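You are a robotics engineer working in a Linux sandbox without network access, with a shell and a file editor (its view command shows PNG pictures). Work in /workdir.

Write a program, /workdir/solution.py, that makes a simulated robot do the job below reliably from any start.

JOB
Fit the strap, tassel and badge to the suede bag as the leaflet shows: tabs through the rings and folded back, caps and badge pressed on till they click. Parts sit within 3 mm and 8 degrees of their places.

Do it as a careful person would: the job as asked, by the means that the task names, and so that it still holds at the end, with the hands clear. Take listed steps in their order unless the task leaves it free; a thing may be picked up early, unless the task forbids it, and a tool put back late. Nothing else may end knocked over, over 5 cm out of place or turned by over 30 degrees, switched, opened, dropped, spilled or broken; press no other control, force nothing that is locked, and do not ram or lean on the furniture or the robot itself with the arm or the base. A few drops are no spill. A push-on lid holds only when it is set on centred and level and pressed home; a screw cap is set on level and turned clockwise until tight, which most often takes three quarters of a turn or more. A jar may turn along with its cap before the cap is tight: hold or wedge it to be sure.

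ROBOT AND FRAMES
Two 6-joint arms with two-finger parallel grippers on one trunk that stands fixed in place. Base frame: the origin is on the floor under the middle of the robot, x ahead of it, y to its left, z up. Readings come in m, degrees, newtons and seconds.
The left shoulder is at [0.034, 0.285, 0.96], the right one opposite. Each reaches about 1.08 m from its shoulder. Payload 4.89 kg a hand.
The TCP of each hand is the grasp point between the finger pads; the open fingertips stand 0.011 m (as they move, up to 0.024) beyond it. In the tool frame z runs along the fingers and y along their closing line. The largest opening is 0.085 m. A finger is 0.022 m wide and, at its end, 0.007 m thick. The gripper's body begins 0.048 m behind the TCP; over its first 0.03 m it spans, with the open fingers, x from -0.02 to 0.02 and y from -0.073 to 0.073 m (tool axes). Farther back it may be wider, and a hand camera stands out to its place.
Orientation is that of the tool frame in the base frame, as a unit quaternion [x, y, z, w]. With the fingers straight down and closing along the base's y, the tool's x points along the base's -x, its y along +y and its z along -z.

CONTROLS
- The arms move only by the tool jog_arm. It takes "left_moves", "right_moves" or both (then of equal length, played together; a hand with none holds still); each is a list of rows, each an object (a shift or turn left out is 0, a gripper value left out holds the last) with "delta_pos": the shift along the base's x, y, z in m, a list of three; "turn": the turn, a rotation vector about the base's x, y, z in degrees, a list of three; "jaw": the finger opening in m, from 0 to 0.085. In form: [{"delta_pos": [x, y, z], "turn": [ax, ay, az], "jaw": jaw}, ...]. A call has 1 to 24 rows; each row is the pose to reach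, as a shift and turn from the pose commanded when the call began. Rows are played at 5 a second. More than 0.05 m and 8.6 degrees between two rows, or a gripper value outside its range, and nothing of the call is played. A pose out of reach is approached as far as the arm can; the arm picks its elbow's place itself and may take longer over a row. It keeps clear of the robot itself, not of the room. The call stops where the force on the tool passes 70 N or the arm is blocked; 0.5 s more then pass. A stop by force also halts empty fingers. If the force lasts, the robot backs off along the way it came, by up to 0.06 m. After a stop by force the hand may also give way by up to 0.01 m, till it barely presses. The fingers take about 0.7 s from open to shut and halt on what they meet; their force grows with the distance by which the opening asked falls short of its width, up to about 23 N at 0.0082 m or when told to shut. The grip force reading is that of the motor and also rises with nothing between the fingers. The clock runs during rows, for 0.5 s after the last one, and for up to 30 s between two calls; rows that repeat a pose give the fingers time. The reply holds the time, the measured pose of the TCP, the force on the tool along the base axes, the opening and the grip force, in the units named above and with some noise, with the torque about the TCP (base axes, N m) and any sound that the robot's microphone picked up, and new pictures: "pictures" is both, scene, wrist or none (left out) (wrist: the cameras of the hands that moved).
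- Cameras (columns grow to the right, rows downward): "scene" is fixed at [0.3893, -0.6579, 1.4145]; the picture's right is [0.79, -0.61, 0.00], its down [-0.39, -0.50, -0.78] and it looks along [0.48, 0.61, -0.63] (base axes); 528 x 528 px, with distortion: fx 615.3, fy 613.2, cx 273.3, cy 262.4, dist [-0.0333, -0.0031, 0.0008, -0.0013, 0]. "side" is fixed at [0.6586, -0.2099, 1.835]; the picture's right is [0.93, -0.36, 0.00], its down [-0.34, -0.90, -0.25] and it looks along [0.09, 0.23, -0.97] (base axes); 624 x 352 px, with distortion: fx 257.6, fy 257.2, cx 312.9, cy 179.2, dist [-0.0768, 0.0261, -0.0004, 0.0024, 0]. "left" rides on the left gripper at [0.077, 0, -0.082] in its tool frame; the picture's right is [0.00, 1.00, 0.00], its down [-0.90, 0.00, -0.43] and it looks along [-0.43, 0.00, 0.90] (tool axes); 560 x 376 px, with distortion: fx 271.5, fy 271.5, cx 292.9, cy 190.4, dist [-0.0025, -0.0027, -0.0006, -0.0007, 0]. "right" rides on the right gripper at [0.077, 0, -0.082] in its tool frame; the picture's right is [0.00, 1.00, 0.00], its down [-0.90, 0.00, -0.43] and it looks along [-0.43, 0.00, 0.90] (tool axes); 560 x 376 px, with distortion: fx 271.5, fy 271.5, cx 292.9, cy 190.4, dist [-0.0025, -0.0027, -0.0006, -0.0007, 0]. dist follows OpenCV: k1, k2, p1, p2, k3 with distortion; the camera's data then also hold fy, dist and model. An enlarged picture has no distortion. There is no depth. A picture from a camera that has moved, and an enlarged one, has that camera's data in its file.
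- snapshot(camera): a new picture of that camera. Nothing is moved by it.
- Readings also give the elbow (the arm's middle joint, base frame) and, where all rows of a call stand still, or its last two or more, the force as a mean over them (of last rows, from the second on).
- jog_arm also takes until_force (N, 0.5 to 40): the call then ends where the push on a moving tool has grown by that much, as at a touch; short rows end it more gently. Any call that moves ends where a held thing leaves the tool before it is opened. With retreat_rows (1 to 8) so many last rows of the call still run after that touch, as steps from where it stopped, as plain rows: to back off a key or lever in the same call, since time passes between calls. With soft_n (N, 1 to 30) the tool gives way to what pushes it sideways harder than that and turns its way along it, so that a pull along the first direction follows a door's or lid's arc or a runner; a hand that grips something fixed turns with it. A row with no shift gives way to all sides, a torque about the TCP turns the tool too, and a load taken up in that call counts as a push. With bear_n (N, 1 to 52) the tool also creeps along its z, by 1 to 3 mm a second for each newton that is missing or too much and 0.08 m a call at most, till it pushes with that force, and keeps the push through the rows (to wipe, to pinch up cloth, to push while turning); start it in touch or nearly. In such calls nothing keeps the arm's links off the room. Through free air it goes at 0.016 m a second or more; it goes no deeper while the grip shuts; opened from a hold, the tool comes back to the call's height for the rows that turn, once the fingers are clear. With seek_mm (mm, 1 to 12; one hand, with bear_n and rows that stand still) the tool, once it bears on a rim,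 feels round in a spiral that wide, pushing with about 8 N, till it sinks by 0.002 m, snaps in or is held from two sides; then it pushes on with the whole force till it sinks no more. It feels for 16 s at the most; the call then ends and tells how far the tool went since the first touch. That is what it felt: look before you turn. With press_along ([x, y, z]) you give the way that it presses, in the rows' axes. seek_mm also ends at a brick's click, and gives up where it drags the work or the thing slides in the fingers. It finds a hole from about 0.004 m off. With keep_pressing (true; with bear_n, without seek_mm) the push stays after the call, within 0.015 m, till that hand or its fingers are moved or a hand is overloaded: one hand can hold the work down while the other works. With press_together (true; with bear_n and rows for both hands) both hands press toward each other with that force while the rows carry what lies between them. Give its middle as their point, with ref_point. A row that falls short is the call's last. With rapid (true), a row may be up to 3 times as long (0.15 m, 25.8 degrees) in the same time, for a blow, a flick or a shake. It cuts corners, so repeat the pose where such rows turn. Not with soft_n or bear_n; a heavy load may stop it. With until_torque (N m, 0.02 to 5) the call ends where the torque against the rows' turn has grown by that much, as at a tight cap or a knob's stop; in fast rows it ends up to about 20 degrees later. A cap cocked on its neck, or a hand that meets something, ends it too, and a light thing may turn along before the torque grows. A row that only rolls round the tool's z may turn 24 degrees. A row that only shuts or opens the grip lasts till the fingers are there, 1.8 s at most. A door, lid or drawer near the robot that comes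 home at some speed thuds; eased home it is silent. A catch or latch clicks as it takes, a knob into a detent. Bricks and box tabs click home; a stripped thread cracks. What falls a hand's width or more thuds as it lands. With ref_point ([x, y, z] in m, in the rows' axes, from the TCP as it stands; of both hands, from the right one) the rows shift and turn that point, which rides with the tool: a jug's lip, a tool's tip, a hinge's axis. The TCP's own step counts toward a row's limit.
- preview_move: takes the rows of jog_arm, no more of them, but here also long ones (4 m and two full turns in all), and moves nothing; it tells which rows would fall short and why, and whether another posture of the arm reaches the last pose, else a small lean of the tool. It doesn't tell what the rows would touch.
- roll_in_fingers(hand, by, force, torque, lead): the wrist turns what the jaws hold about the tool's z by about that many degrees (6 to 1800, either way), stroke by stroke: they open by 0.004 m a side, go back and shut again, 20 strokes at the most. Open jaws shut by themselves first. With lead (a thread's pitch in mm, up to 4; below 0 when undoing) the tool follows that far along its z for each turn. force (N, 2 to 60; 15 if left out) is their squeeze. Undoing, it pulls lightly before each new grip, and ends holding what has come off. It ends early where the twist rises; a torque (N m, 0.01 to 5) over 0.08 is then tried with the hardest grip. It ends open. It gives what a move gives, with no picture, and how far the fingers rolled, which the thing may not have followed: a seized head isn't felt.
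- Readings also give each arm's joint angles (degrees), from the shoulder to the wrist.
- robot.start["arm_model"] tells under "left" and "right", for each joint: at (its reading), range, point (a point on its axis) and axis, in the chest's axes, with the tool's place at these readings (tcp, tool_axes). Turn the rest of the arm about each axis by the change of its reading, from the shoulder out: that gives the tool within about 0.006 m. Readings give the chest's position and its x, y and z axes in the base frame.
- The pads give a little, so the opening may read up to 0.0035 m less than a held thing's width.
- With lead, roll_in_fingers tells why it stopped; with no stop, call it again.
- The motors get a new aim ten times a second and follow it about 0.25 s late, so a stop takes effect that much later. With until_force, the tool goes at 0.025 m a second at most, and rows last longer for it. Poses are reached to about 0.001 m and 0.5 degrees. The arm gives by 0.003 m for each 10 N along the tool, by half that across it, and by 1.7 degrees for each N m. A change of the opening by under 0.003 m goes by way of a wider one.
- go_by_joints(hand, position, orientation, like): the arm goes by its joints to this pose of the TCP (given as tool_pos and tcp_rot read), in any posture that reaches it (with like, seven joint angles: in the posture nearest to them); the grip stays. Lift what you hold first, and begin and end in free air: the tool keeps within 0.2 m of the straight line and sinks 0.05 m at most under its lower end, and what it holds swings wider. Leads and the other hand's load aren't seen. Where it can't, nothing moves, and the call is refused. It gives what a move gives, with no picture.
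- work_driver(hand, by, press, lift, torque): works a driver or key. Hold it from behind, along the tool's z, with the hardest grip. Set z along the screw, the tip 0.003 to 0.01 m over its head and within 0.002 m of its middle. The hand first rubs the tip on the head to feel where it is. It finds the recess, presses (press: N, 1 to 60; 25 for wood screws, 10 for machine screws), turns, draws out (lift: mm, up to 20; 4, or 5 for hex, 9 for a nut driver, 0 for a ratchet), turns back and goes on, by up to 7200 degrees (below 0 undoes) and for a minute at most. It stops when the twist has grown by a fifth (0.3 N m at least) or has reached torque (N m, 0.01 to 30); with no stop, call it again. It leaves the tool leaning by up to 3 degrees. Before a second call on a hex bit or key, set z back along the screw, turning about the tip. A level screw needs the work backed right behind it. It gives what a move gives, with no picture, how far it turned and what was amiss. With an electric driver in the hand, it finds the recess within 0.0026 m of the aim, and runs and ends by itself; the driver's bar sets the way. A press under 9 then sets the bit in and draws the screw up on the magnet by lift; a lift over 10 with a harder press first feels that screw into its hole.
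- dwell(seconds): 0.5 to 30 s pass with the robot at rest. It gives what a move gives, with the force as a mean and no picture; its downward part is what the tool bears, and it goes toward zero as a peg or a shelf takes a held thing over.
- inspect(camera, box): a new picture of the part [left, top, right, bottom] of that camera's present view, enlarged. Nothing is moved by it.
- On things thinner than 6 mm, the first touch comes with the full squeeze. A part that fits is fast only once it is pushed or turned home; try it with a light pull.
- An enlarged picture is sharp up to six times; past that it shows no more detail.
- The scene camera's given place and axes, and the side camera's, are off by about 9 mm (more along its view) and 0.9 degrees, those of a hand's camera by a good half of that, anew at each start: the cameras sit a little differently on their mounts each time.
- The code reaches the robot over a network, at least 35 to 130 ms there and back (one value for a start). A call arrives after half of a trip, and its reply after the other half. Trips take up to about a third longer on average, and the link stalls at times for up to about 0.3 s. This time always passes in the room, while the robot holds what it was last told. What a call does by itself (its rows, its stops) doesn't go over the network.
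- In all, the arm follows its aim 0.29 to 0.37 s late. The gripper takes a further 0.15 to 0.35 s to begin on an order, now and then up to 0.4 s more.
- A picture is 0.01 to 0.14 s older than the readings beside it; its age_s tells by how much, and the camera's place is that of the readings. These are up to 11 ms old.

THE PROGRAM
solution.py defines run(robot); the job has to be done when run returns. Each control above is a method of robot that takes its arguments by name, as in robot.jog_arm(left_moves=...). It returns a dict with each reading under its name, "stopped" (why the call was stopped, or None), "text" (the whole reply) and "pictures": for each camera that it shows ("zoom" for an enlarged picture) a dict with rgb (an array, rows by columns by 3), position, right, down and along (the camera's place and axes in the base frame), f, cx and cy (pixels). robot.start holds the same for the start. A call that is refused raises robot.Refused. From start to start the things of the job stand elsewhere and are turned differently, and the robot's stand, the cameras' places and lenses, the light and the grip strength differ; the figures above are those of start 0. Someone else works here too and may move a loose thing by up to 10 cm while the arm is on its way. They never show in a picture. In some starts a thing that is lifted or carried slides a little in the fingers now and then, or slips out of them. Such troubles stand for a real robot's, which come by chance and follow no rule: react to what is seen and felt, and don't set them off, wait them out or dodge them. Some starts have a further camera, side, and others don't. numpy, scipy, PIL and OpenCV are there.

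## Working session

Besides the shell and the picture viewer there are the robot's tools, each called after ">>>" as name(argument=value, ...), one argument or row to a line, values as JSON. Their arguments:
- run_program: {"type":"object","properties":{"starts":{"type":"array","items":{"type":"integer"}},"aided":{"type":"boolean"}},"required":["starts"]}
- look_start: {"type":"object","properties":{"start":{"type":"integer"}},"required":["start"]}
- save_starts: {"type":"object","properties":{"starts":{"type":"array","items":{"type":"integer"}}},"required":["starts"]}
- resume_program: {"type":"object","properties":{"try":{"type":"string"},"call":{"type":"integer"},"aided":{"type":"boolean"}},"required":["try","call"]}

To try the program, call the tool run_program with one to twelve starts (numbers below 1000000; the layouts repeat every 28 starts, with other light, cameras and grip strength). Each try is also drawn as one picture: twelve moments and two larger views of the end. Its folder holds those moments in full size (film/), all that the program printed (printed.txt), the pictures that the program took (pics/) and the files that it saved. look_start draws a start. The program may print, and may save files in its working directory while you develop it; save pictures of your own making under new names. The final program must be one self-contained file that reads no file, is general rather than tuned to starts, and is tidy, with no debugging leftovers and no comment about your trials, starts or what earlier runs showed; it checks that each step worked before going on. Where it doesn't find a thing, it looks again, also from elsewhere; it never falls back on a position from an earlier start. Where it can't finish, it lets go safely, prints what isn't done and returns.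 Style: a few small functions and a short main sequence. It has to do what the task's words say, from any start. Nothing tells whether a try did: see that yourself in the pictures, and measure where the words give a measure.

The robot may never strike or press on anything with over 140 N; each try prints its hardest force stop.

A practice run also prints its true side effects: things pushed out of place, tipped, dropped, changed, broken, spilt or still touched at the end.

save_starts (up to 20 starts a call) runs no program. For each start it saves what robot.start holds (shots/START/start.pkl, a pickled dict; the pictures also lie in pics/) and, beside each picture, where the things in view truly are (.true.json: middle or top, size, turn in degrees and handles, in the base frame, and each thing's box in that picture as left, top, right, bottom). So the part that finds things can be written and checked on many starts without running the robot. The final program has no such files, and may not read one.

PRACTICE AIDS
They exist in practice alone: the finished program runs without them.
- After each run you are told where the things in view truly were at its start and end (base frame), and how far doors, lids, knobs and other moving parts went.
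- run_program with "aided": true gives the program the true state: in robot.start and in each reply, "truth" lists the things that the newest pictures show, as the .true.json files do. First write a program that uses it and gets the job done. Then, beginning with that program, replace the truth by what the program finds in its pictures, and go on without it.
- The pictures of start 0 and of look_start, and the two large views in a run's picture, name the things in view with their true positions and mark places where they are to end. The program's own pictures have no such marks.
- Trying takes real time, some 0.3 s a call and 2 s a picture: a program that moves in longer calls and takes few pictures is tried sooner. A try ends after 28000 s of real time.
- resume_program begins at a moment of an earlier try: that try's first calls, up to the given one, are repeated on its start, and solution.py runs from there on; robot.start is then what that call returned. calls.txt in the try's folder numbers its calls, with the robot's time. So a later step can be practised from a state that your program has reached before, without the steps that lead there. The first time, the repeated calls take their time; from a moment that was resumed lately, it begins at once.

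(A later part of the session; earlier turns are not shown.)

>>> run_program(
  starts=[129,130,131,132,133,134,135,136,137,138,139,140],
)

```text
start 129: the program ran to its end; ended at 772 s after 499 calls; force stops 0; side effects: none; picture: runs/033_start129/film.png
truly, at the start (base frame, m): tan suede bag middle [0.815, 0.099, 0.775], turned 117.0 degrees; red tassel middle [0.671, -0.222, 0.751], turned -1.0 degrees; strap ring middle [0.754, 0.502, 0.745], turned -156.0 degrees; strap ring middle [0.727, 0.384, 0.745], turned 146.0 degrees; rivet cap middle [0.701, -0.34, 0.747], turned -169.0 degrees; rivet cap middle [0.986, -0.118, 0.745], turned -61.0 degrees; rivet cap middle [0.795, -0.123, 0.754], turned -36.0 degrees; rivet cap middle [0.792, -0.342, 0.747], turned 173.0 degrees; rivet cap middle [0.901, -0.34, 0.745], turned 78.0 degrees; brass badge middle [0.81, -0.264, 0.761], turned -93.0 degrees; right leather tab middle [0.711, 0.147, 0.831], turned to 0.0 degrees (shut 90.0, open 0.0); middle leather tab middle [0.793, 0.087, 0.821], turned to -0.0 degrees (shut 90.0, open 0.0); left leather tab middle [0.794, -0.014, 0.831], turned to 0.0 degrees (shut 90.0, open 0.0); looped shoulder strap middle [0.745, 0.324, 0.75], its own corners [[0.75, 0.483, 0.745], [0.728, 0.364, 0.745], [0.708, 0.377, 0.745], [0.772, 0.492, 0.745]], 89% lying open; rivet board middle [0.801, -0.213, 0.749], turned -93.0 degrees
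truly, at the end (base frame, m): tan suede bag middle [0.76, 0.053, 0.775], turned 0.0 degrees; red tassel middle [0.759, 0.04, 0.803], turned -180.0 degrees; strap ring middle [0.669, 0.149, 0.801], turned 3.0 degrees; strap ring middle [0.849, 0.151, 0.801], turned -1.0 degrees; rivet cap middle [0.759, 0.101, 0.81], turned -111.0 degrees; rivet cap middle [0.849, 0.103, 0.81], turned -31.0 degrees; rivet cap middle [0.669, 0.102, 0.81], turned -72.0 degrees; rivet cap middle [0.669, 0.08, 0.81], turned 179.0 degrees; rivet cap middle [0.849, 0.081, 0.81], turned 89.0 degrees; brass badge middle [0.835, 0.012, 0.8], turned 0.0 degrees; looped shoulder strap middle [0.757, 0.281, 0.769], its own corners [[0.68, 0.165, 0.8], [0.837, 0.167, 0.8], [0.861, 0.166, 0.8], [0.656, 0.164, 0.8]], 95% lying open
truly, parts that move: right leather tab turns from 90 (shut) to 0 (open) degrees: 0 at the start, 0 to 90 on the way, 90 at the end; middle leather tab turns from 90 (shut) to 0 (open) degrees: -0 at the start, -0.4 to 90 on the way, 90 at the end; left leather tab turns from 90 (shut) to 0 (open) degrees: 0 at the start, 0 to 90 on the way, 89.9 at the end
Strap, tassel and badge are fitted.

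start 130: the program ran to its end; ended at 782 s after 442 calls; force stops 0; side effects: none; picture: runs/033_start130/film.png
truly, at the start (base frame, m): tan suede bag middle [0.765, 0.051, 0.775], turned 168.0 degrees; red tassel middle [0.709, -0.37, 0.756], turned 5.0 degrees; strap ring middle [0.815, 0.498, 0.745], turned -93.0 degrees; strap ring middle [0.696, 0.353, 0.745], turned -37.0 degrees; rivet cap middle [0.936, -0.205, 0.745], turned 85.0 degrees; rivet cap middle [0.74, -0.452, 0.745], turned 164.0 degrees; rivet cap middle [0.606, -0.289, 0.745], turned -142.0 degrees; rivet cap middle [0.831, -0.475, 0.745], turned -12.0 degrees; rivet cap middle [0.599, -0.167, 0.745], turned -84.0 degrees; brass badge middle [0.796, -0.327, 0.761], turned -76.0 degrees; right leather tab middle [0.662, 0.0, 0.831], turned to 0.0 degrees (shut 90.0, open 0.0); rivet board middle [0.772, -0.282, 0.749], turned -76.0 degrees; left leather tab middle [0.838, -0.037, 0.831], turned to 0.0 degrees (shut 90.0, open 0.0); middle leather tab middle [0.76, 0.027, 0.821], turned to -0.0 degrees (shut 90.0, open 0.0); looped shoulder strap middle [0.86, 0.447, 0.75], its own corners [[0.83, 0.485, 0.745], [0.696, 0.373, 0.745], [0.715, 0.359, 0.746], [0.831, 0.509, 0.745]], 84% lying open
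truly, at the end (base frame, m): tan suede bag middle [0.751, 0.059, 0.775], turned 4.0 degrees; red tassel middle [0.751, 0.047, 0.803], turned -176.0 degrees; strap ring middle [0.655, 0.148, 0.801], turned 7.0 degrees; strap ring middle [0.834, 0.162, 0.801], turned 3.0 degrees; rivet cap middle [0.838, 0.114, 0.81], turned 116.0 degrees; rivet cap middle [0.658, 0.101, 0.81], turned -118.0 degrees; rivet cap middle [0.66, 0.08, 0.81], turned -78.0 degrees; rivet cap middle [0.748, 0.107, 0.81], turned 17.0 degrees; rivet cap middle [0.839, 0.092, 0.81], turned -45.0 degrees; brass badge middle [0.829, 0.023, 0.8], turned 4.0 degrees; looped shoulder strap middle [0.734, 0.286, 0.769], its own corners [[0.665, 0.165, 0.8], [0.821, 0.178, 0.8], [0.845, 0.179, 0.8], [0.641, 0.162, 0.8]], 93% lying open
truly, parts that move: right leather tab turns from 90 (shut) to 0 (open) degrees: 0 at the start, 0 to 90 on the way, 90 at the end; left leather tab turns from 90 (shut) to 0 (open) degrees: 0 at the start, 0 to 90 on the way, 89.9 at the end; middle leather tab turns from 90 (shut) to 0 (open) degrees: -0 at the start, -0.4 to 90 on the way, 90 at the end
Strap, tassel and badge are fitted.

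start 131: the program ran to its end; ended at 780 s after 466 calls; force stops 0; side effects: none; picture: runs/033_start131/film.png
truly, at the start (base frame, m): tan suede bag middle [0.844, 0.136, 0.775], turned -169.0 degrees; red tassel middle [0.783, -0.054, 0.747], turned -89.0 degrees; strap ring middle [0.74, 0.538, 0.756], turned 61.0 degrees; strap ring middle [0.7, 0.411, 0.745], turned -113.0 degrees; rivet cap middle [0.78, -0.334, 0.745], turned -159.0 degrees; rivet cap middle [0.8, -0.153, 0.754], turned 29.0 degrees; rivet cap middle [0.867, -0.24, 0.745], turned -127.0 degrees; rivet cap middle [0.661, -0.206, 0.754], turned -34.0 degrees; rivet cap middle [0.772, -0.369, 0.745], turned -19.0 degrees; brass badge middle [0.747, -0.256, 0.761], turned -91.0 degrees; right leather tab middle [0.769, 0.05, 0.831], turned to 0.0 degrees (shut 90.0, open 0.0); middle leather tab middle [0.848, 0.112, 0.821], turned to -0.0 degrees (shut 90.0, open 0.0); rivet board middle [0.736, -0.206, 0.749], turned -91.0 degrees
truly, at the end (base frame, m): tan suede bag middle [0.713, 0.107, 0.775], turned 1.0 degrees; red tassel middle [0.712, 0.095, 0.803], turned 180.0 degrees; strap ring middle [0.622, 0.202, 0.801], turned 1.0 degrees; strap ring middle [0.802, 0.206, 0.801], turned -1.0 degrees; rivet cap middle [0.622, 0.134, 0.81], turned -67.0 degrees; rivet cap middle [0.712, 0.156, 0.81], turned 54.0 degrees; rivet cap middle [0.802, 0.136, 0.81], turned 137.0 degrees; rivet cap middle [0.802, 0.158, 0.81], turned -12.0 degrees; rivet cap middle [0.622, 0.156, 0.81], turned 35.0 degrees; brass badge middle [0.788, 0.067, 0.8], turned 1.0 degrees; looped shoulder strap middle [0.711, 0.333, 0.767], its own corners [[0.633, 0.219, 0.8], [0.79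, 0.222, 0.8], [0.814, 0.222, 0.8], [0.609, 0.218, 0.8]], 96% lying open; left leather tab middle [0.622, 0.149, 0.803], turned to 90.0 degrees (shut 90.0, open 0.0); middle leather tab middle [0.712, 0.15, 0.803], turned to 90.0 degrees (shut 90.0, open 0.0)
truly, parts that move: right leather tab turns from 90 (shut) to 0 (open) degrees: 0 at the start, 0 to 90 on the way, 90 at the end; middle leather tab turns from 90 (shut) to 0 (open) degrees: -0 at the start, -0.6 to 90 on the way, 90 at the end; left leather tab turns from 90 (shut) to 0 (open) degrees: 0 at the start, 0 to 90 on the way, 90 at the end
press on cap 2 of the left-hand tab: the cap is no longer where it was
Strap, tassel and badge are fitted.

start 132: the program ran to its end; ended at 787 s after 491 calls; force stops 0; side effects: none; picture: runs/033_start132/film.png
truly, at the start (base frame, m): tan suede bag middle [0.866, -0.11, 0.775], turned -95.0 degrees; red tassel middle [0.777, -0.53, 0.756], turned -105.0 degrees; strap ring middle [0.784, 0.279, 0.745], turned -119.0 degrees; strap ring middle [0.755, 0.13, 0.745], turned -28.0 degrees; rivet cap middle [0.758, -0.351, 0.745], turned 32.0 degrees; rivet cap middle [1.009, -0.38, 0.745], turned -79.0 degrees; rivet cap middle [0.975, -0.299, 0.745], turned 69.0 degrees; rivet cap middle [0.711, -0.103, 0.745], turned 79.0 degrees; rivet cap middle [0.725, -0.308, 0.745], turned -20.0 degrees; brass badge middle [0.868, -0.504, 0.761], turned -86.0 degrees; rivet board middle [0.853, -0.455, 0.749], turned -86.0 degrees; right leather tab middle [0.928, -0.206, 0.831], turned to 0.0 degrees (shut 90.0, open 0.0); middle leather tab middle [0.891, -0.113, 0.821], turned to -0.0 degrees (shut 90.0, open 0.0); looped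 shoulder strap middle [0.86, 0.194, 0.75], its own corners [[0.792, 0.26, 0.746], [0.752, 0.15, 0.745], [0.773, 0.139, 0.746], [0.804, 0.282, 0.746]], 81% lying open
truly, at the end (base frame, m): tan suede bag middle [0.79, -0.061, 0.775], turned 21.0 degrees; red tassel middle [0.794, -0.073, 0.803], turned -159.0 degrees; strap ring middle [0.671, -0.005, 0.801], turned 22.0 degrees; strap ring middle [0.839, 0.061, 0.801], turned 19.0 degrees; rivet cap middle [0.856, 0.018, 0.81], turned 32.0 degrees; rivet cap middle [0.696, -0.069, 0.81], turned -118.0 degrees; rivet cap middle [0.864, -0.003, 0.81], turned 69.0 degrees; rivet cap middle [0.688, -0.048, 0.81], turned 34.0 degrees; rivet cap middle [0.772, -0.016, 0.81], turned 5.0 degrees; brass badge middle [0.875, -0.073, 0.8], turned 22.0 degrees
truly, parts that move: right leather tab turns from 90 (shut) to 0 (open) degrees: 0 at the start, 0 to 90 on the way, 89.9 at the end; middle leather tab turns from 90 (shut) to 0 (open) degrees: -0 at the start, -0.8 to 90 on the way, 90 at the end; left leather tab turns from 90 (shut) to 0 (open) degrees: 0 at the start, 0 to 90 on the way, 90 at the end
Strap, tassel and badge are fitted.

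start 133: the program ran to its end; ended at 911 s after 510 calls; force stops 0; side effects: none; picture: runs/033_start133/film.png
truly, at the start (base frame, m): tan suede bag middle [0.801, 0.1, 0.775], turned -90.0 degrees; red tassel middle [0.814, -0.41, 0.747], turned -25.0 degrees; strap ring middle [0.72, 0.42, 0.745], turned -45.0 degrees; strap ring middle [0.791, 0.317, 0.745], turned -71.0 degrees; rivet cap middle [0.944, 0.018, 0.745], turned 34.0 degrees; rivet cap middle [0.959, -0.03, 0.745], turned 152.0 degrees; rivet cap middle [0.687, -0.226, 0.745], turned 174.0 degrees; rivet cap middle [0.657, 0.084, 0.745], turned 129.0 degrees; rivet cap middle [0.922, -0.1, 0.745], turned -84.0 degrees; brass badge middle [0.83, -0.27, 0.761], turned -90.0 degrees; rivet board middle [0.818, -0.22, 0.749], turned -90.0 degrees; right leather tab middle [0.871, 0.01, 0.831], turned to 0.0 degrees (shut 90.0, open 0.0); looped shoulder strap middle [0.869, 0.439, 0.75], its own corners [[0.74, 0.423, 0.745], [0.802, 0.334, 0.745], [0.81, 0.311, 0.745], [0.723, 0.44, 0.745]], 91% lying open; left leather tab middle [0.871, 0.19, 0.831], turned to 0.0 degrees (shut 90.0, open 0.0); middle leather tab middle [0.825, 0.1, 0.821], turned to -0.0 degrees (shut 90.0, open 0.0)
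truly, at the end (base frame, m): tan suede bag middle [0.771, 0.029, 0.775], turned 1.0 degrees; red tassel middle [0.772, 0.017, 0.803], turned -179.0 degrees; strap ring middle [0.681, 0.123, 0.801], turned 4.0 degrees; strap ring middle [0.86, 0.127, 0.801], turned 0.0 degrees; rivet cap middle [0.861, 0.058, 0.81], turned -125.0 degrees; rivet cap middle [0.86, 0.08, 0.81], turned -168.0 degrees; rivet cap middle [0.681, 0.055, 0.81], turned -127.0 degrees; rivet cap middle [0.68, 0.077, 0.81], turned 155.0 degrees; rivet cap middle [0.77, 0.077, 0.81], turned -61.0 degrees; brass badge middle [0.847, -0.012, 0.8], turned 1.0 degrees; looped shoulder strap middle [0.768, 0.256, 0.769], its own corners [[0.692, 0.14, 0.8], [0.848, 0.143, 0.8], [0.872, 0.143, 0.8], [0.668, 0.138, 0.8]], 98% lying open
truly, parts that move: right leather tab turns from 90 (shut) to 0 (open) degrees: 0 at the start, 0 to 90 on the way, 90 at the end; left leather tab turns from 90 (shut) to 0 (open) degrees: 0 at the start, 0 to 90 on the way, 89.9 at the end; middle leather tab turns from 90 (shut) to 0 (open) degrees: -0 at the start, -0.4 to 90 on the way, 90 at the end
press on the badge: the badge did not click
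Strap, tassel and badge are fitted.

start 134: the program ran to its end; ended at 911 s after 561 calls; force stops 0; side effects: none; picture: runs/033_start134/film.png
truly, at the start (base frame, m): tan suede bag middle [0.867, 0.026, 0.775], turned 7.0 degrees; red tassel middle [1.056, -0.231, 0.747], turned 147.0 degrees; strap ring middle [0.77, 0.329, 0.745], turned -69.0 degrees; strap ring middle [0.776, 0.203, 0.745], turned -94.0 degrees; rivet cap middle [0.852, -0.148, 0.745], turned 126.0 degrees; rivet cap middle [0.678, -0.33, 0.745], turned -76.0 degrees; rivet cap middle [0.652, -0.162, 0.745], turned -57.0 degrees; rivet cap middle [0.667, -0.297, 0.747], turned -95.0 degrees; rivet cap middle [0.659, -0.234, 0.745], turned -147.0 degrees; brass badge middle [0.83, -0.32, 0.761], turned -90.0 degrees; left leather tab middle [0.77, 0.086, 0.831], turned to 0.0 degrees (shut 90.0, open 0.0); rivet board middle [0.818, -0.27, 0.749], turned -90.0 degrees; middle leather tab middle [0.864, 0.051, 0.821], turned to -0.0 degrees (shut 90.0, open 0.0); looped shoulder strap middle [0.905, 0.285, 0.749], its own corners [[0.789, 0.323, 0.745], [0.793, 0.214, 0.745], [0.791, 0.19, 0.745], [0.781, 0.346, 0.745]], 92% lying open; right leather tab middle [0.948, 0.107, 0.831], turned to 0.0 degrees (shut 90.0, open 0.0)
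truly, at the end (base frame, m): tan suede bag middle [0.776, 0.015, 0.775], turned 0.0 degrees; red tassel middle [0.775, 0.004, 0.803], turned -180.0 degrees; strap ring middle [0.685, 0.111, 0.801], turned 1.0 degrees; strap ring middle [0.865, 0.112, 0.801], turned -1.0 degrees; rivet cap middle [0.686, 0.042, 0.81], turned 118.0 degrees; rivet cap middle [0.865, 0.065, 0.81], turned 43.0 degrees; rivet cap middle [0.866, 0.043, 0.81], turned -29.0 degrees; rivet cap middle [0.775, 0.063, 0.81], turned -97.0 degrees; rivet cap middle [0.685, 0.064, 0.81], turned -120.0 degrees; brass badge middle [0.851, -0.026, 0.8], turned 0.0 degrees
truly, parts that move: left leather tab turns from 90 (shut) to 0 (open) degrees: 0 at the start, -0.5 to 90 on the way, 89.7 at the end; middle leather tab turns from 90 (shut) to 0 (open) degrees: -0 at the start, -0.4 to 90 on the way, 90 at the end; right leather tab turns from 90 (shut) to 0 (open) degrees: 0 at the start, -0.5 to 90 on the way, 89.9 at the end
hang the strap: the strap ring slipped out of the fingers
Strap, tassel and badge are fitted.

start 135: the program ran to its end; ended at 823 s after 521 calls; force stops 0; side effects: none; picture: runs/033_start135/film.png
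truly, at the start (base frame, m): tan suede bag middle [0.729, 0.092, 0.775], turned -87.0 degrees; red tassel middle [0.652, -0.232, 0.756], turned 145.0 degrees; strap ring middle [0.656, 0.371, 0.745], turned -62.0 degrees; strap ring middle [0.736, 0.319, 0.745], turned -87.0 degrees; rivet cap middle [0.775, -0.347, 0.745], turned -127.0 degrees; rivet cap middle [0.817, -0.19, 0.754], turned 87.0 degrees; rivet cap middle [0.916, -0.22, 0.745], turned -49.0 degrees; rivet cap middle [0.885, 0.002, 0.745], turned -2.0 degrees; rivet cap middle [0.949, -0.262, 0.745], turned -44.0 degrees; brass badge middle [0.721, -0.257, 0.761], turned -92.0 degrees; left leather tab middle [0.795, 0.186, 0.831], turned to 0.0 degrees (shut 90.0, open 0.0); middle leather tab middle [0.753, 0.093, 0.821], turned to -0.0 degrees (shut 90.0, open 0.0); looped shoulder strap middle [0.825, 0.385, 0.749], its own corners [[0.676, 0.367, 0.746], [0.751, 0.332, 0.746], [0.752, 0.308, 0.746], [0.665, 0.389, 0.746]], 92% lying open; right leather tab middle [0.803, 0.006, 0.831], turned to 0.0 degrees (shut 90.0, open 0.0); rivet board middle [0.711, -0.207, 0.749], turned -92.0 degrees
truly, at the end (base frame, m): tan suede bag middle [0.732, 0.079, 0.775], turned 0.0 degrees; red tassel middle [0.732, 0.067, 0.803], turned 180.0 degrees; strap ring middle [0.643, 0.175, 0.801], turned 0.0 degrees; strap ring middle [0.822, 0.175, 0.801], turned -4.0 degrees; rivet cap middle [0.822, 0.106, 0.81], turned -77.0 degrees; rivet cap middle [0.732, 0.127, 0.81], turned 122.0 degrees; rivet cap middle [0.642, 0.128, 0.81], turned -3.0 degrees; rivet cap middle [0.822, 0.128, 0.81], turned 10.0 degrees; rivet cap middle [0.642, 0.106, 0.81], turned 32.0 degrees; brass badge middle [0.807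, 0.037, 0.8], turned -1.0 degrees; looped shoulder strap middle [0.739, 0.305, 0.769], its own corners [[0.655, 0.191, 0.8], [0.811, 0.192, 0.8], [0.835, 0.19, 0.8], [0.631, 0.191, 0.8]], 94% lying open; left leather tab middle [0.642, 0.122, 0.803], turned to 89.9 degrees (shut 90.0, open 0.0)
truly, parts that move: left leather tab turns from 90 (shut) to 0 (open) degrees: 0 at the start, 0 to 90 on the way, 89.9 at the end; middle leather tab turns from 90 (shut) to 0 (open) degrees: -0 at the start, -0.2 to 90 on the way, 90 at the end; right leather tab turns from 90 (shut) to 0 (open) degrees: 0 at the start, 0 to 90 on the way, 89.7 at the end
Strap, tassel and badge are fitted.

start 136: the program ran to its end; ended at 768 s after 467 calls; force stops 0; side effects: none; picture: runs/033_start136/film.png
truly, at the start (base frame, m): tan suede bag middle [0.843, 0.037, 0.775], turned 7.0 degrees; red tassel middle [0.666, -0.312, 0.756], turned -4.0 degrees; strap ring middle [0.86, 0.453, 0.757], turned -59.0 degrees; strap ring middle [0.706, 0.23, 0.745], turned -70.0 degrees; rivet cap middle [0.905, -0.2, 0.745], turned -163.0 degrees; rivet cap middle [0.784, -0.46, 0.745], turned 72.0 degrees; rivet cap middle [0.855, -0.465, 0.745], turned 162.0 degrees; rivet cap middle [0.907, -0.246, 0.745], turned -178.0 degrees; rivet cap middle [0.765, -0.223, 0.754], turned 64.0 degrees; brass badge middle [0.73, -0.362, 0.761], turned -93.0 degrees; left leather tab middle [0.745, 0.096, 0.831], turned to 0.0 degrees (shut 90.0, open 0.0); rivet board middle [0.72, -0.312, 0.749], turned -93.0 degrees; middle leather tab middle [0.84, 0.061, 0.821], turned to -0.0 degrees (shut 90.0, open 0.0); looped shoulder strap middle [0.894, 0.367, 0.749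], its own corners [[0.874, 0.46, 0.744], [0.717, 0.247, 0.746], [0.725, 0.224, 0.746], [0.869, 0.468, 0.766]], 94% lying open; right leather tab middle [0.924, 0.118, 0.831], turned to 0.0 degrees (shut 90.0, open 0.0)
truly, at the end (base frame, m): tan suede bag middle [0.753, 0.05, 0.775], turned 1.0 degrees; red tassel middle [0.752, 0.038, 0.803], turned -179.0 degrees; strap ring middle [0.662, 0.146, 0.801], turned 3.0 degrees; strap ring middle [0.843, 0.147, 0.801], turned -2.0 degrees; rivet cap middle [0.843, 0.078, 0.81], turned -98.0 degrees; rivet cap middle [0.663, 0.076, 0.81], turned 150.0 degrees; rivet cap middle [0.662, 0.098, 0.81], turned -138.0 degrees; rivet cap middle [0.842, 0.1, 0.81], turned -138.0 degrees; rivet cap middle [0.752, 0.098, 0.81], turned 86.0 degrees; brass badge middle [0.828, 0.009, 0.8], turned 1.0 degrees; looped shoulder strap middle [0.751, 0.277, 0.769], its own corners [[0.673, 0.163, 0.8], [0.831, 0.163, 0.8], [0.855, 0.163, 0.8], [0.65, 0.161, 0.8]], 99% lying open; rivet board middle [0.72, -0.312, 0.749], turned -93.0 degrees
truly, parts that move: left leather tab turns from 90 (shut) to 0 (open) degrees: 0 at the start, 0 to 90 on the way, 90 at the end; middle leather tab turns from 90 (shut) to 0 (open) degrees: -0 at the start, -1.1 to 90 on the way, 90 at the end; right leather tab turns from 90 (shut) to 0 (open) degrees: 0 at the start, 0 to 90 on the way, 89.9 at the end
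Strap, tassel and badge are fitted.

start 137: the program ran to its end; ended at 857 s after 516 calls; force stops 0; side effects: none; picture: runs/033_start137/film.png
truly, at the start (base frame, m): tan suede bag middle [0.739, 0.084, 0.775], turned 92.0 degrees; red tassel middle [0.967, -0.078, 0.747], turned -144.0 degrees; strap ring middle [0.723, 0.386, 0.746], turned 98.0 degrees; strap ring middle [0.803, 0.3, 0.745], turned -90.0 degrees; rivet cap middle [0.941, -0.16, 0.745], turned -23.0 degrees; rivet cap middle [0.974, -0.321, 0.745], turned -90.0 degrees; rivet cap middle [0.669, -0.304, 0.745], turned -107.0 degrees; rivet cap middle [0.824, -0.268, 0.763], turned -171.0 degrees; rivet cap middle [0.971, -0.217, 0.747], turned -85.0 degrees; brass badge middle [0.83, -0.32, 0.761], turned -90.0 degrees; right leather tab middle [0.666, 0.172, 0.831], turned to 0.0 degrees (shut 90.0, open 0.0); middle leather tab middle [0.714, 0.084, 0.821], turned to -0.0 degrees (shut 90.0, open 0.0); left leather tab middle [0.671, -0.008, 0.831], turned to 0.0 degrees (shut 90.0, open 0.0); looped shoulder strap middle [0.898, 0.358, 0.752], its own corners [[0.737, 0.401, 0.746], [0.819, 0.312, 0.745], [0.819, 0.288, 0.745], [0.741, 0.377, 0.746]], 87% lying open; rivet board middle [0.818, -0.27, 0.749], turned -90.0 degrees
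truly, at the end (base frame, m): tan suede bag middle [0.772, 0.009, 0.775], turned 0.0 degrees; red tassel middle [0.771, -0.002, 0.803], turned -179.0 degrees; strap ring middle [0.681, 0.104, 0.801], turned 0.0 degrees; strap ring middle [0.862, 0.105, 0.801], turned -2.0 degrees; rivet cap middle [0.862, 0.059, 0.81], turned -5.0 degrees; rivet cap middle [0.772, 0.057, 0.81], turned -68.0 degrees; rivet cap middle [0.682, 0.036, 0.81], turned -38.0 degrees; rivet cap middle [0.862, 0.037, 0.81], turned -134.0 degrees; rivet cap middle [0.682, 0.058, 0.81], turned -55.0 degrees; brass badge middle [0.847, -0.032, 0.8], turned 0.0 degrees
truly, parts that move: right leather tab turns from 90 (shut) to 0 (open) degrees: 0 at the start, 0 to 90 on the way, 89.9 at the end; middle leather tab turns from 90 (shut) to 0 (open) degrees: -0 at the start, -0.3 to 90 on the way, 90 at the end; left leather tab turns from 90 (shut) to 0 (open) degrees: 0 at the start, 0 to 90 on the way, 89.7 at the end
Strap, tassel and badge are fitted.

start 138: the program ran to its end; ended at 782 s after 494 calls; force stops 0; side effects: none; picture: runs/033_start138/film.png
truly, at the start (base frame, m): tan suede bag middle [0.734, -0.028, 0.775], turned -92.0 degrees; red tassel middle [0.618, -0.309, 0.752], turned 120.0 degrees; strap ring middle [0.64, 0.421, 0.745], turned 108.0 degrees; strap ring middle [0.695, 0.196, 0.745], turned 0.0 degrees; rivet cap middle [0.794, -0.45, 0.745], turned -149.0 degrees; rivet cap middle [0.901, -0.265, 0.745], turned -10.0 degrees; rivet cap middle [0.692, -0.399, 0.754], turned 82.0 degrees; rivet cap middle [0.888, -0.092, 0.745], turned -31.0 degrees; rivet cap middle [0.858, -0.404, 0.754], turned -180.0 degrees;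 brass badge middle [0.78, -0.37, 0.761], turned -90.0 degrees; left leather tab middle [0.807, 0.06, 0.831], turned to 0.0 degrees (shut 90.0, open 0.0); middle leather tab middle [0.759, -0.029, 0.821], turned to -0.0 degrees (shut 90.0, open 0.0); rivet board middle [0.768, -0.32, 0.749], turned -90.0 degrees; looped shoulder strap middle [0.616, 0.345, 0.749], its own corners [[0.621, 0.427, 0.745], [0.683, 0.212, 0.746], [0.707, 0.212, 0.746], [0.629, 0.405, 0.745]], 86% lying open; right leather tab middle [0.802, -0.12, 0.831], turned to 0.0 degrees (shut 90.0, open 0.0)
truly, at the end (base frame, m): tan suede bag middle [0.725, -0.003, 0.775], turned 0.0 degrees; red tassel middle [0.724, -0.014, 0.803], turned 179.0 degrees; strap ring middle [0.635, 0.094, 0.801], turned 1.0 degrees; strap ring middle [0.815, 0.093, 0.801], turned -1.0 degrees; rivet cap middle [0.635, 0.025, 0.81], turned -116.0 degrees; rivet cap middle [0.635, 0.047, 0.81], turned 13.0 degrees; rivet cap middle [0.815, 0.047, 0.81], turned 133.0 degrees; rivet cap middle [0.815, 0.025, 0.81], turned 16.0 degrees; rivet cap middle [0.725, 0.046, 0.81], turned -141.0 degrees; brass badge middle [0.8, -0.044, 0.8], turned 0.0 degrees; looped shoulder strap middle [0.725, 0.225, 0.77], its own corners [[0.647, 0.111, 0.8], [0.803, 0.11, 0.8], [0.827, 0.109, 0.8], [0.623, 0.11, 0.8]], 93% lying open
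truly, parts that move: left leather tab turns from 90 (shut) to 0 (open) degrees: 0 at the start, 0 to 90 on the way, 90 at the end; middle leather tab turns from 90 (shut) to 0 (open) degrees: -0 at the start, -0.1 to 90 on the way, 90 at the end; right leather tab turns from 90 (shut) to 0 (open) degrees: 0 at the start, 0 to 90 on the way, 90 at the end
Strap, tassel and badge are fitted.

start 139: the program ran to its end; ended at 753 s after 462 calls; force stops 0; side effects: none; picture: runs/033_start139/film.png
truly, at the start (base frame, m): tan suede bag middle [0.74, -0.11, 0.775], turned -94.0 degrees; red tassel middle [0.653, -0.389, 0.756], turned -66.0 degrees; strap ring middle [0.709, 0.267, 0.745], turned -84.0 degrees; strap ring middle [0.714, 0.162, 0.745], turned -100.0 degrees; rivet cap middle [0.853, -0.388, 0.745], turned -86.0 degrees; rivet cap middle [0.915, -0.303, 0.745], turned 159.0 degrees; rivet cap middle [0.91, -0.428, 0.745], turned 2.0 degrees; rivet cap middle [0.703, -0.496, 0.754], turned 0.0 degrees; rivet cap middle [0.829, -0.546, 0.747], turned 162.0 degrees; brass badge middle [0.729, -0.454, 0.761], turned -96.0 degrees; rivet board middle [0.722, -0.403, 0.749], turned -96.0 degrees; right leather tab middle [0.805, -0.205, 0.831], turned to 0.0 degrees (shut 90.0, open 0.0); middle leather tab middle [0.765, -0.112, 0.821], turned to -0.0 degrees (shut 90.0, open 0.0); left leather tab middle [0.816, -0.025, 0.831], turned to 0.0 degrees (shut 90.0, open 0.0)
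truly, at the end (base frame, m): tan suede bag middle [0.736, -0.086, 0.775], turned -1.0 degrees; red tassel middle [0.736, -0.097, 0.803], turned 179.0 degrees; strap ring middle [0.649, 0.012, 0.801], turned 1.0 degrees; strap ring middle [0.828, 0.009, 0.801], turned -3.0 degrees; rivet cap middle [0.737, -0.037, 0.81], turned -22.0 degrees; rivet cap middle [0.827, -0.038, 0.81], turned -144.0 degrees; rivet cap middle [0.647, -0.056, 0.81], turned 93.0 degrees; rivet cap middle [0.827, -0.06, 0.81], turned 74.0 degrees; rivet cap middle [0.647, -0.034, 0.81], turned 132.0 degrees; brass badge middle [0.81, -0.129, 0.8], turned -1.0 degrees; rivet board middle [0.722, -0.403, 0.749], turned -96.0 degrees
truly, parts that move: right leather tab turns from 90 (shut) to 0 (open) degrees: 0 at the start, 0 to 90 on the way, 90 at the end; middle leather tab turns from 90 (shut) to 0 (open) degrees: -0 at the start, -0.3 to 90 on the way, 90 at the end; left leather tab turns from 90 (shut) to 0 (open) degrees: 0 at the start, 0 to 90 on the way, 89.9 at the end
press on cap 2 of the left-hand tab: the cap is no longer where it was
Strap, tassel and badge are fitted.

start 140: the program ran to its end; ended at 940 s after 591 calls; force stops 0; side effects: none; picture: runs/033_start140/film.png
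truly, at the start (base frame, m): tan suede bag middle [0.793, 0.036, 0.775], turned -171.0 degrees; red tassel middle [0.925, -0.384, 0.752], turned -135.0 degrees; strap ring middle [0.783, 0.494, 0.745], turned 6.0 degrees; strap ring middle [0.791, 0.277, 0.745], turned -19.0 degrees; rivet cap middle [0.724, -0.269, 0.754], turned 6.0 degrees; rivet cap middle [0.772, -0.401, 0.745], turned -120.0 degrees; rivet cap middle [0.95, -0.2, 0.747], turned -92.0 degrees; rivet cap middle [0.947, -0.297, 0.745], turned -61.0 degrees; rivet cap middle [0.695, -0.124, 0.747], turned -175.0 degrees; brass badge middle [0.832, -0.307, 0.761], turned -91.0 degrees; rivet board middle [0.82, -0.257, 0.749], turned -91.0 degrees; right leather tab middle [0.715, -0.047, 0.831], turned to 0.0 degrees (shut 90.0, open 0.0); middle leather tab middle [0.797, 0.012, 0.821], turned to -0.0 degrees (shut 90.0, open 0.0); left leather tab middle [0.893, -0.019, 0.831], turned to 0.0 degrees (shut 90.0, open 0.0); looped shoulder strap middle [0.821, 0.498, 0.749], its own corners [[0.793, 0.511, 0.745], [0.785, 0.296, 0.746], [0.808, 0.288, 0.746], [0.769, 0.509, 0.745]], 100% lying open
truly, at the end (base frame, m): tan suede bag middle [0.76, 0.05, 0.775], turned 2.0 degrees; red tassel middle [0.76, 0.04, 0.804], turned 1.0 degrees; strap ring middle [0.668, 0.144, 0.801], turned 3.0 degrees; strap ring middle [0.847, 0.15, 0.801], turned -1.0 degrees; rivet cap middle [0.848, 0.102, 0.81], turned -96.0 degrees; rivet cap middle [0.849, 0.08, 0.81], turned -99.0 degrees; rivet cap middle [0.758, 0.099, 0.81], turned -156.0 degrees; rivet cap middle [0.668, 0.097, 0.81], turned -33.0 degrees; rivet cap middle [0.669, 0.075, 0.81], turned -146.0 degrees; brass badge middle [0.836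, 0.011, 0.8], turned 1.0 degrees; looped shoulder strap middle [0.758, 0.278, 0.769], its own corners [[0.679, 0.161, 0.8], [0.835, 0.167, 0.8], [0.859, 0.166, 0.8], [0.655, 0.16, 0.8]], 94% lying open
truly, parts that move: right leather tab turns from 90 (shut) to 0 (open) degrees: 0 at the start, 0 to 90 on the way, 90 at the end; middle leather tab turns from 90 (shut) to 0 (open) degrees: -0 at the start, -0.4 to 90 on the way, 90 at the end; left leather tab turns from 90 (shut) to 0 (open) degrees: 0 at the start, 0 to 90 on the way, 90 at the end
press on cap 1 of the right-hand tab: the cap is no longer where it was
hang the tassel: the tassel slipped out of the fingers
hang the tassel: the tassel does not sit well in the fingers
press on the cap of the middle tab: the cap slipped out of the fingers
Strap, tassel and badge are fitted.
```

View /workdir/runs/033_start140/film.png

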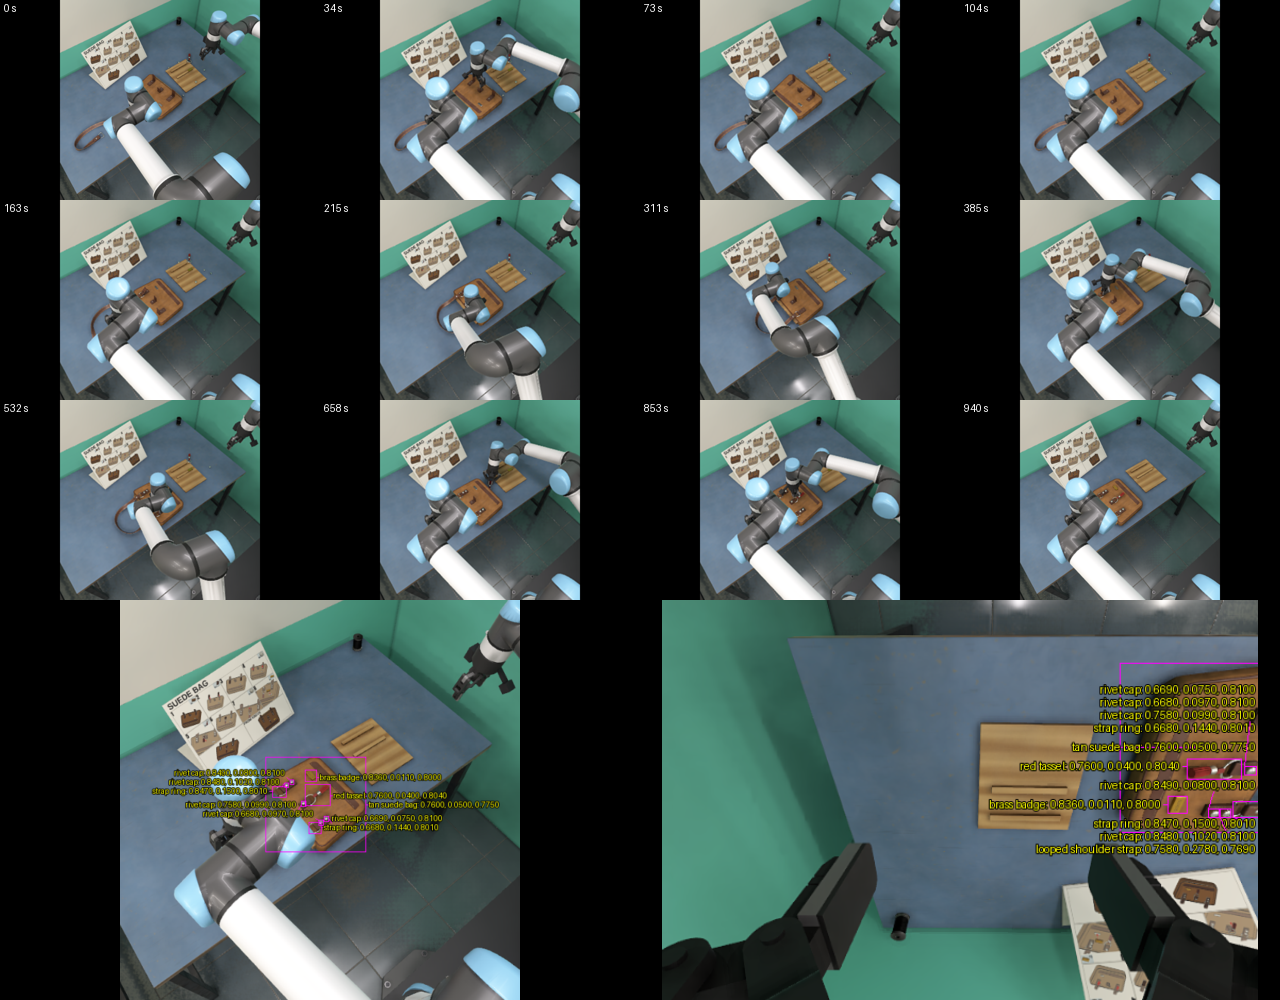

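```bash
cd /workdir/runs/033_start140; ls pics | grep png | tail -30; tail -5 calls.txt | cut -c1-200; ls; ls film; cat ../../dev/f.sh
```

```text
537_zoom.png
539_zoom.png
540_zoom.png
541_zoom.png
542_zoom.png
543_zoom.png
545_zoom.png
547_zoom.png
549_zoom.png
562_zoom.png
563_zoom.png
565_zoom.png
567_zoom.png
574_zoom.png
575_zoom.png
585_zoom.png
586_zoom.png
595_zoom.png
596_zoom.png
598_zoom.png
600_zoom.png
601_zoom.png
603_zoom.png
612_zoom.png
613_zoom.png
624_zoom.png
625_zoom.png
633_zoom.png
636_zoom.png
638_zoom.png
587 934.1 s jog_arm
588 934.2 s inspect
589 935.9 s jog_arm
590 937.1 s jog_arm
591 940.5 s jog_arm
calls.txt
film
film.png
pics
printed.txt
solution.py
00_0s.png
01_34s.png
02_73s.png
03_104s.png
04_163s.png
05_215s.png
06_311s.png
07_385s.png
08_532s.png
09_658s.png
10_853s.png
11_940s.png
awk -v a=$2 -v b=$3 '$1>=a && $1<=b' /workdir/runs/$1/trace.txt | grep -v "track_bag\|follow_strap\|ways_to\|examine\|way_to_seat\|survey\|let_go" | sed 's/strap ring on the//; s/  */ /g; s/Load\[.*w0/L w0/' | awk '/ look /{p=p "p" $NF " "; next} {print p $0; p=""}' | cut -c1-${4:-140}
```

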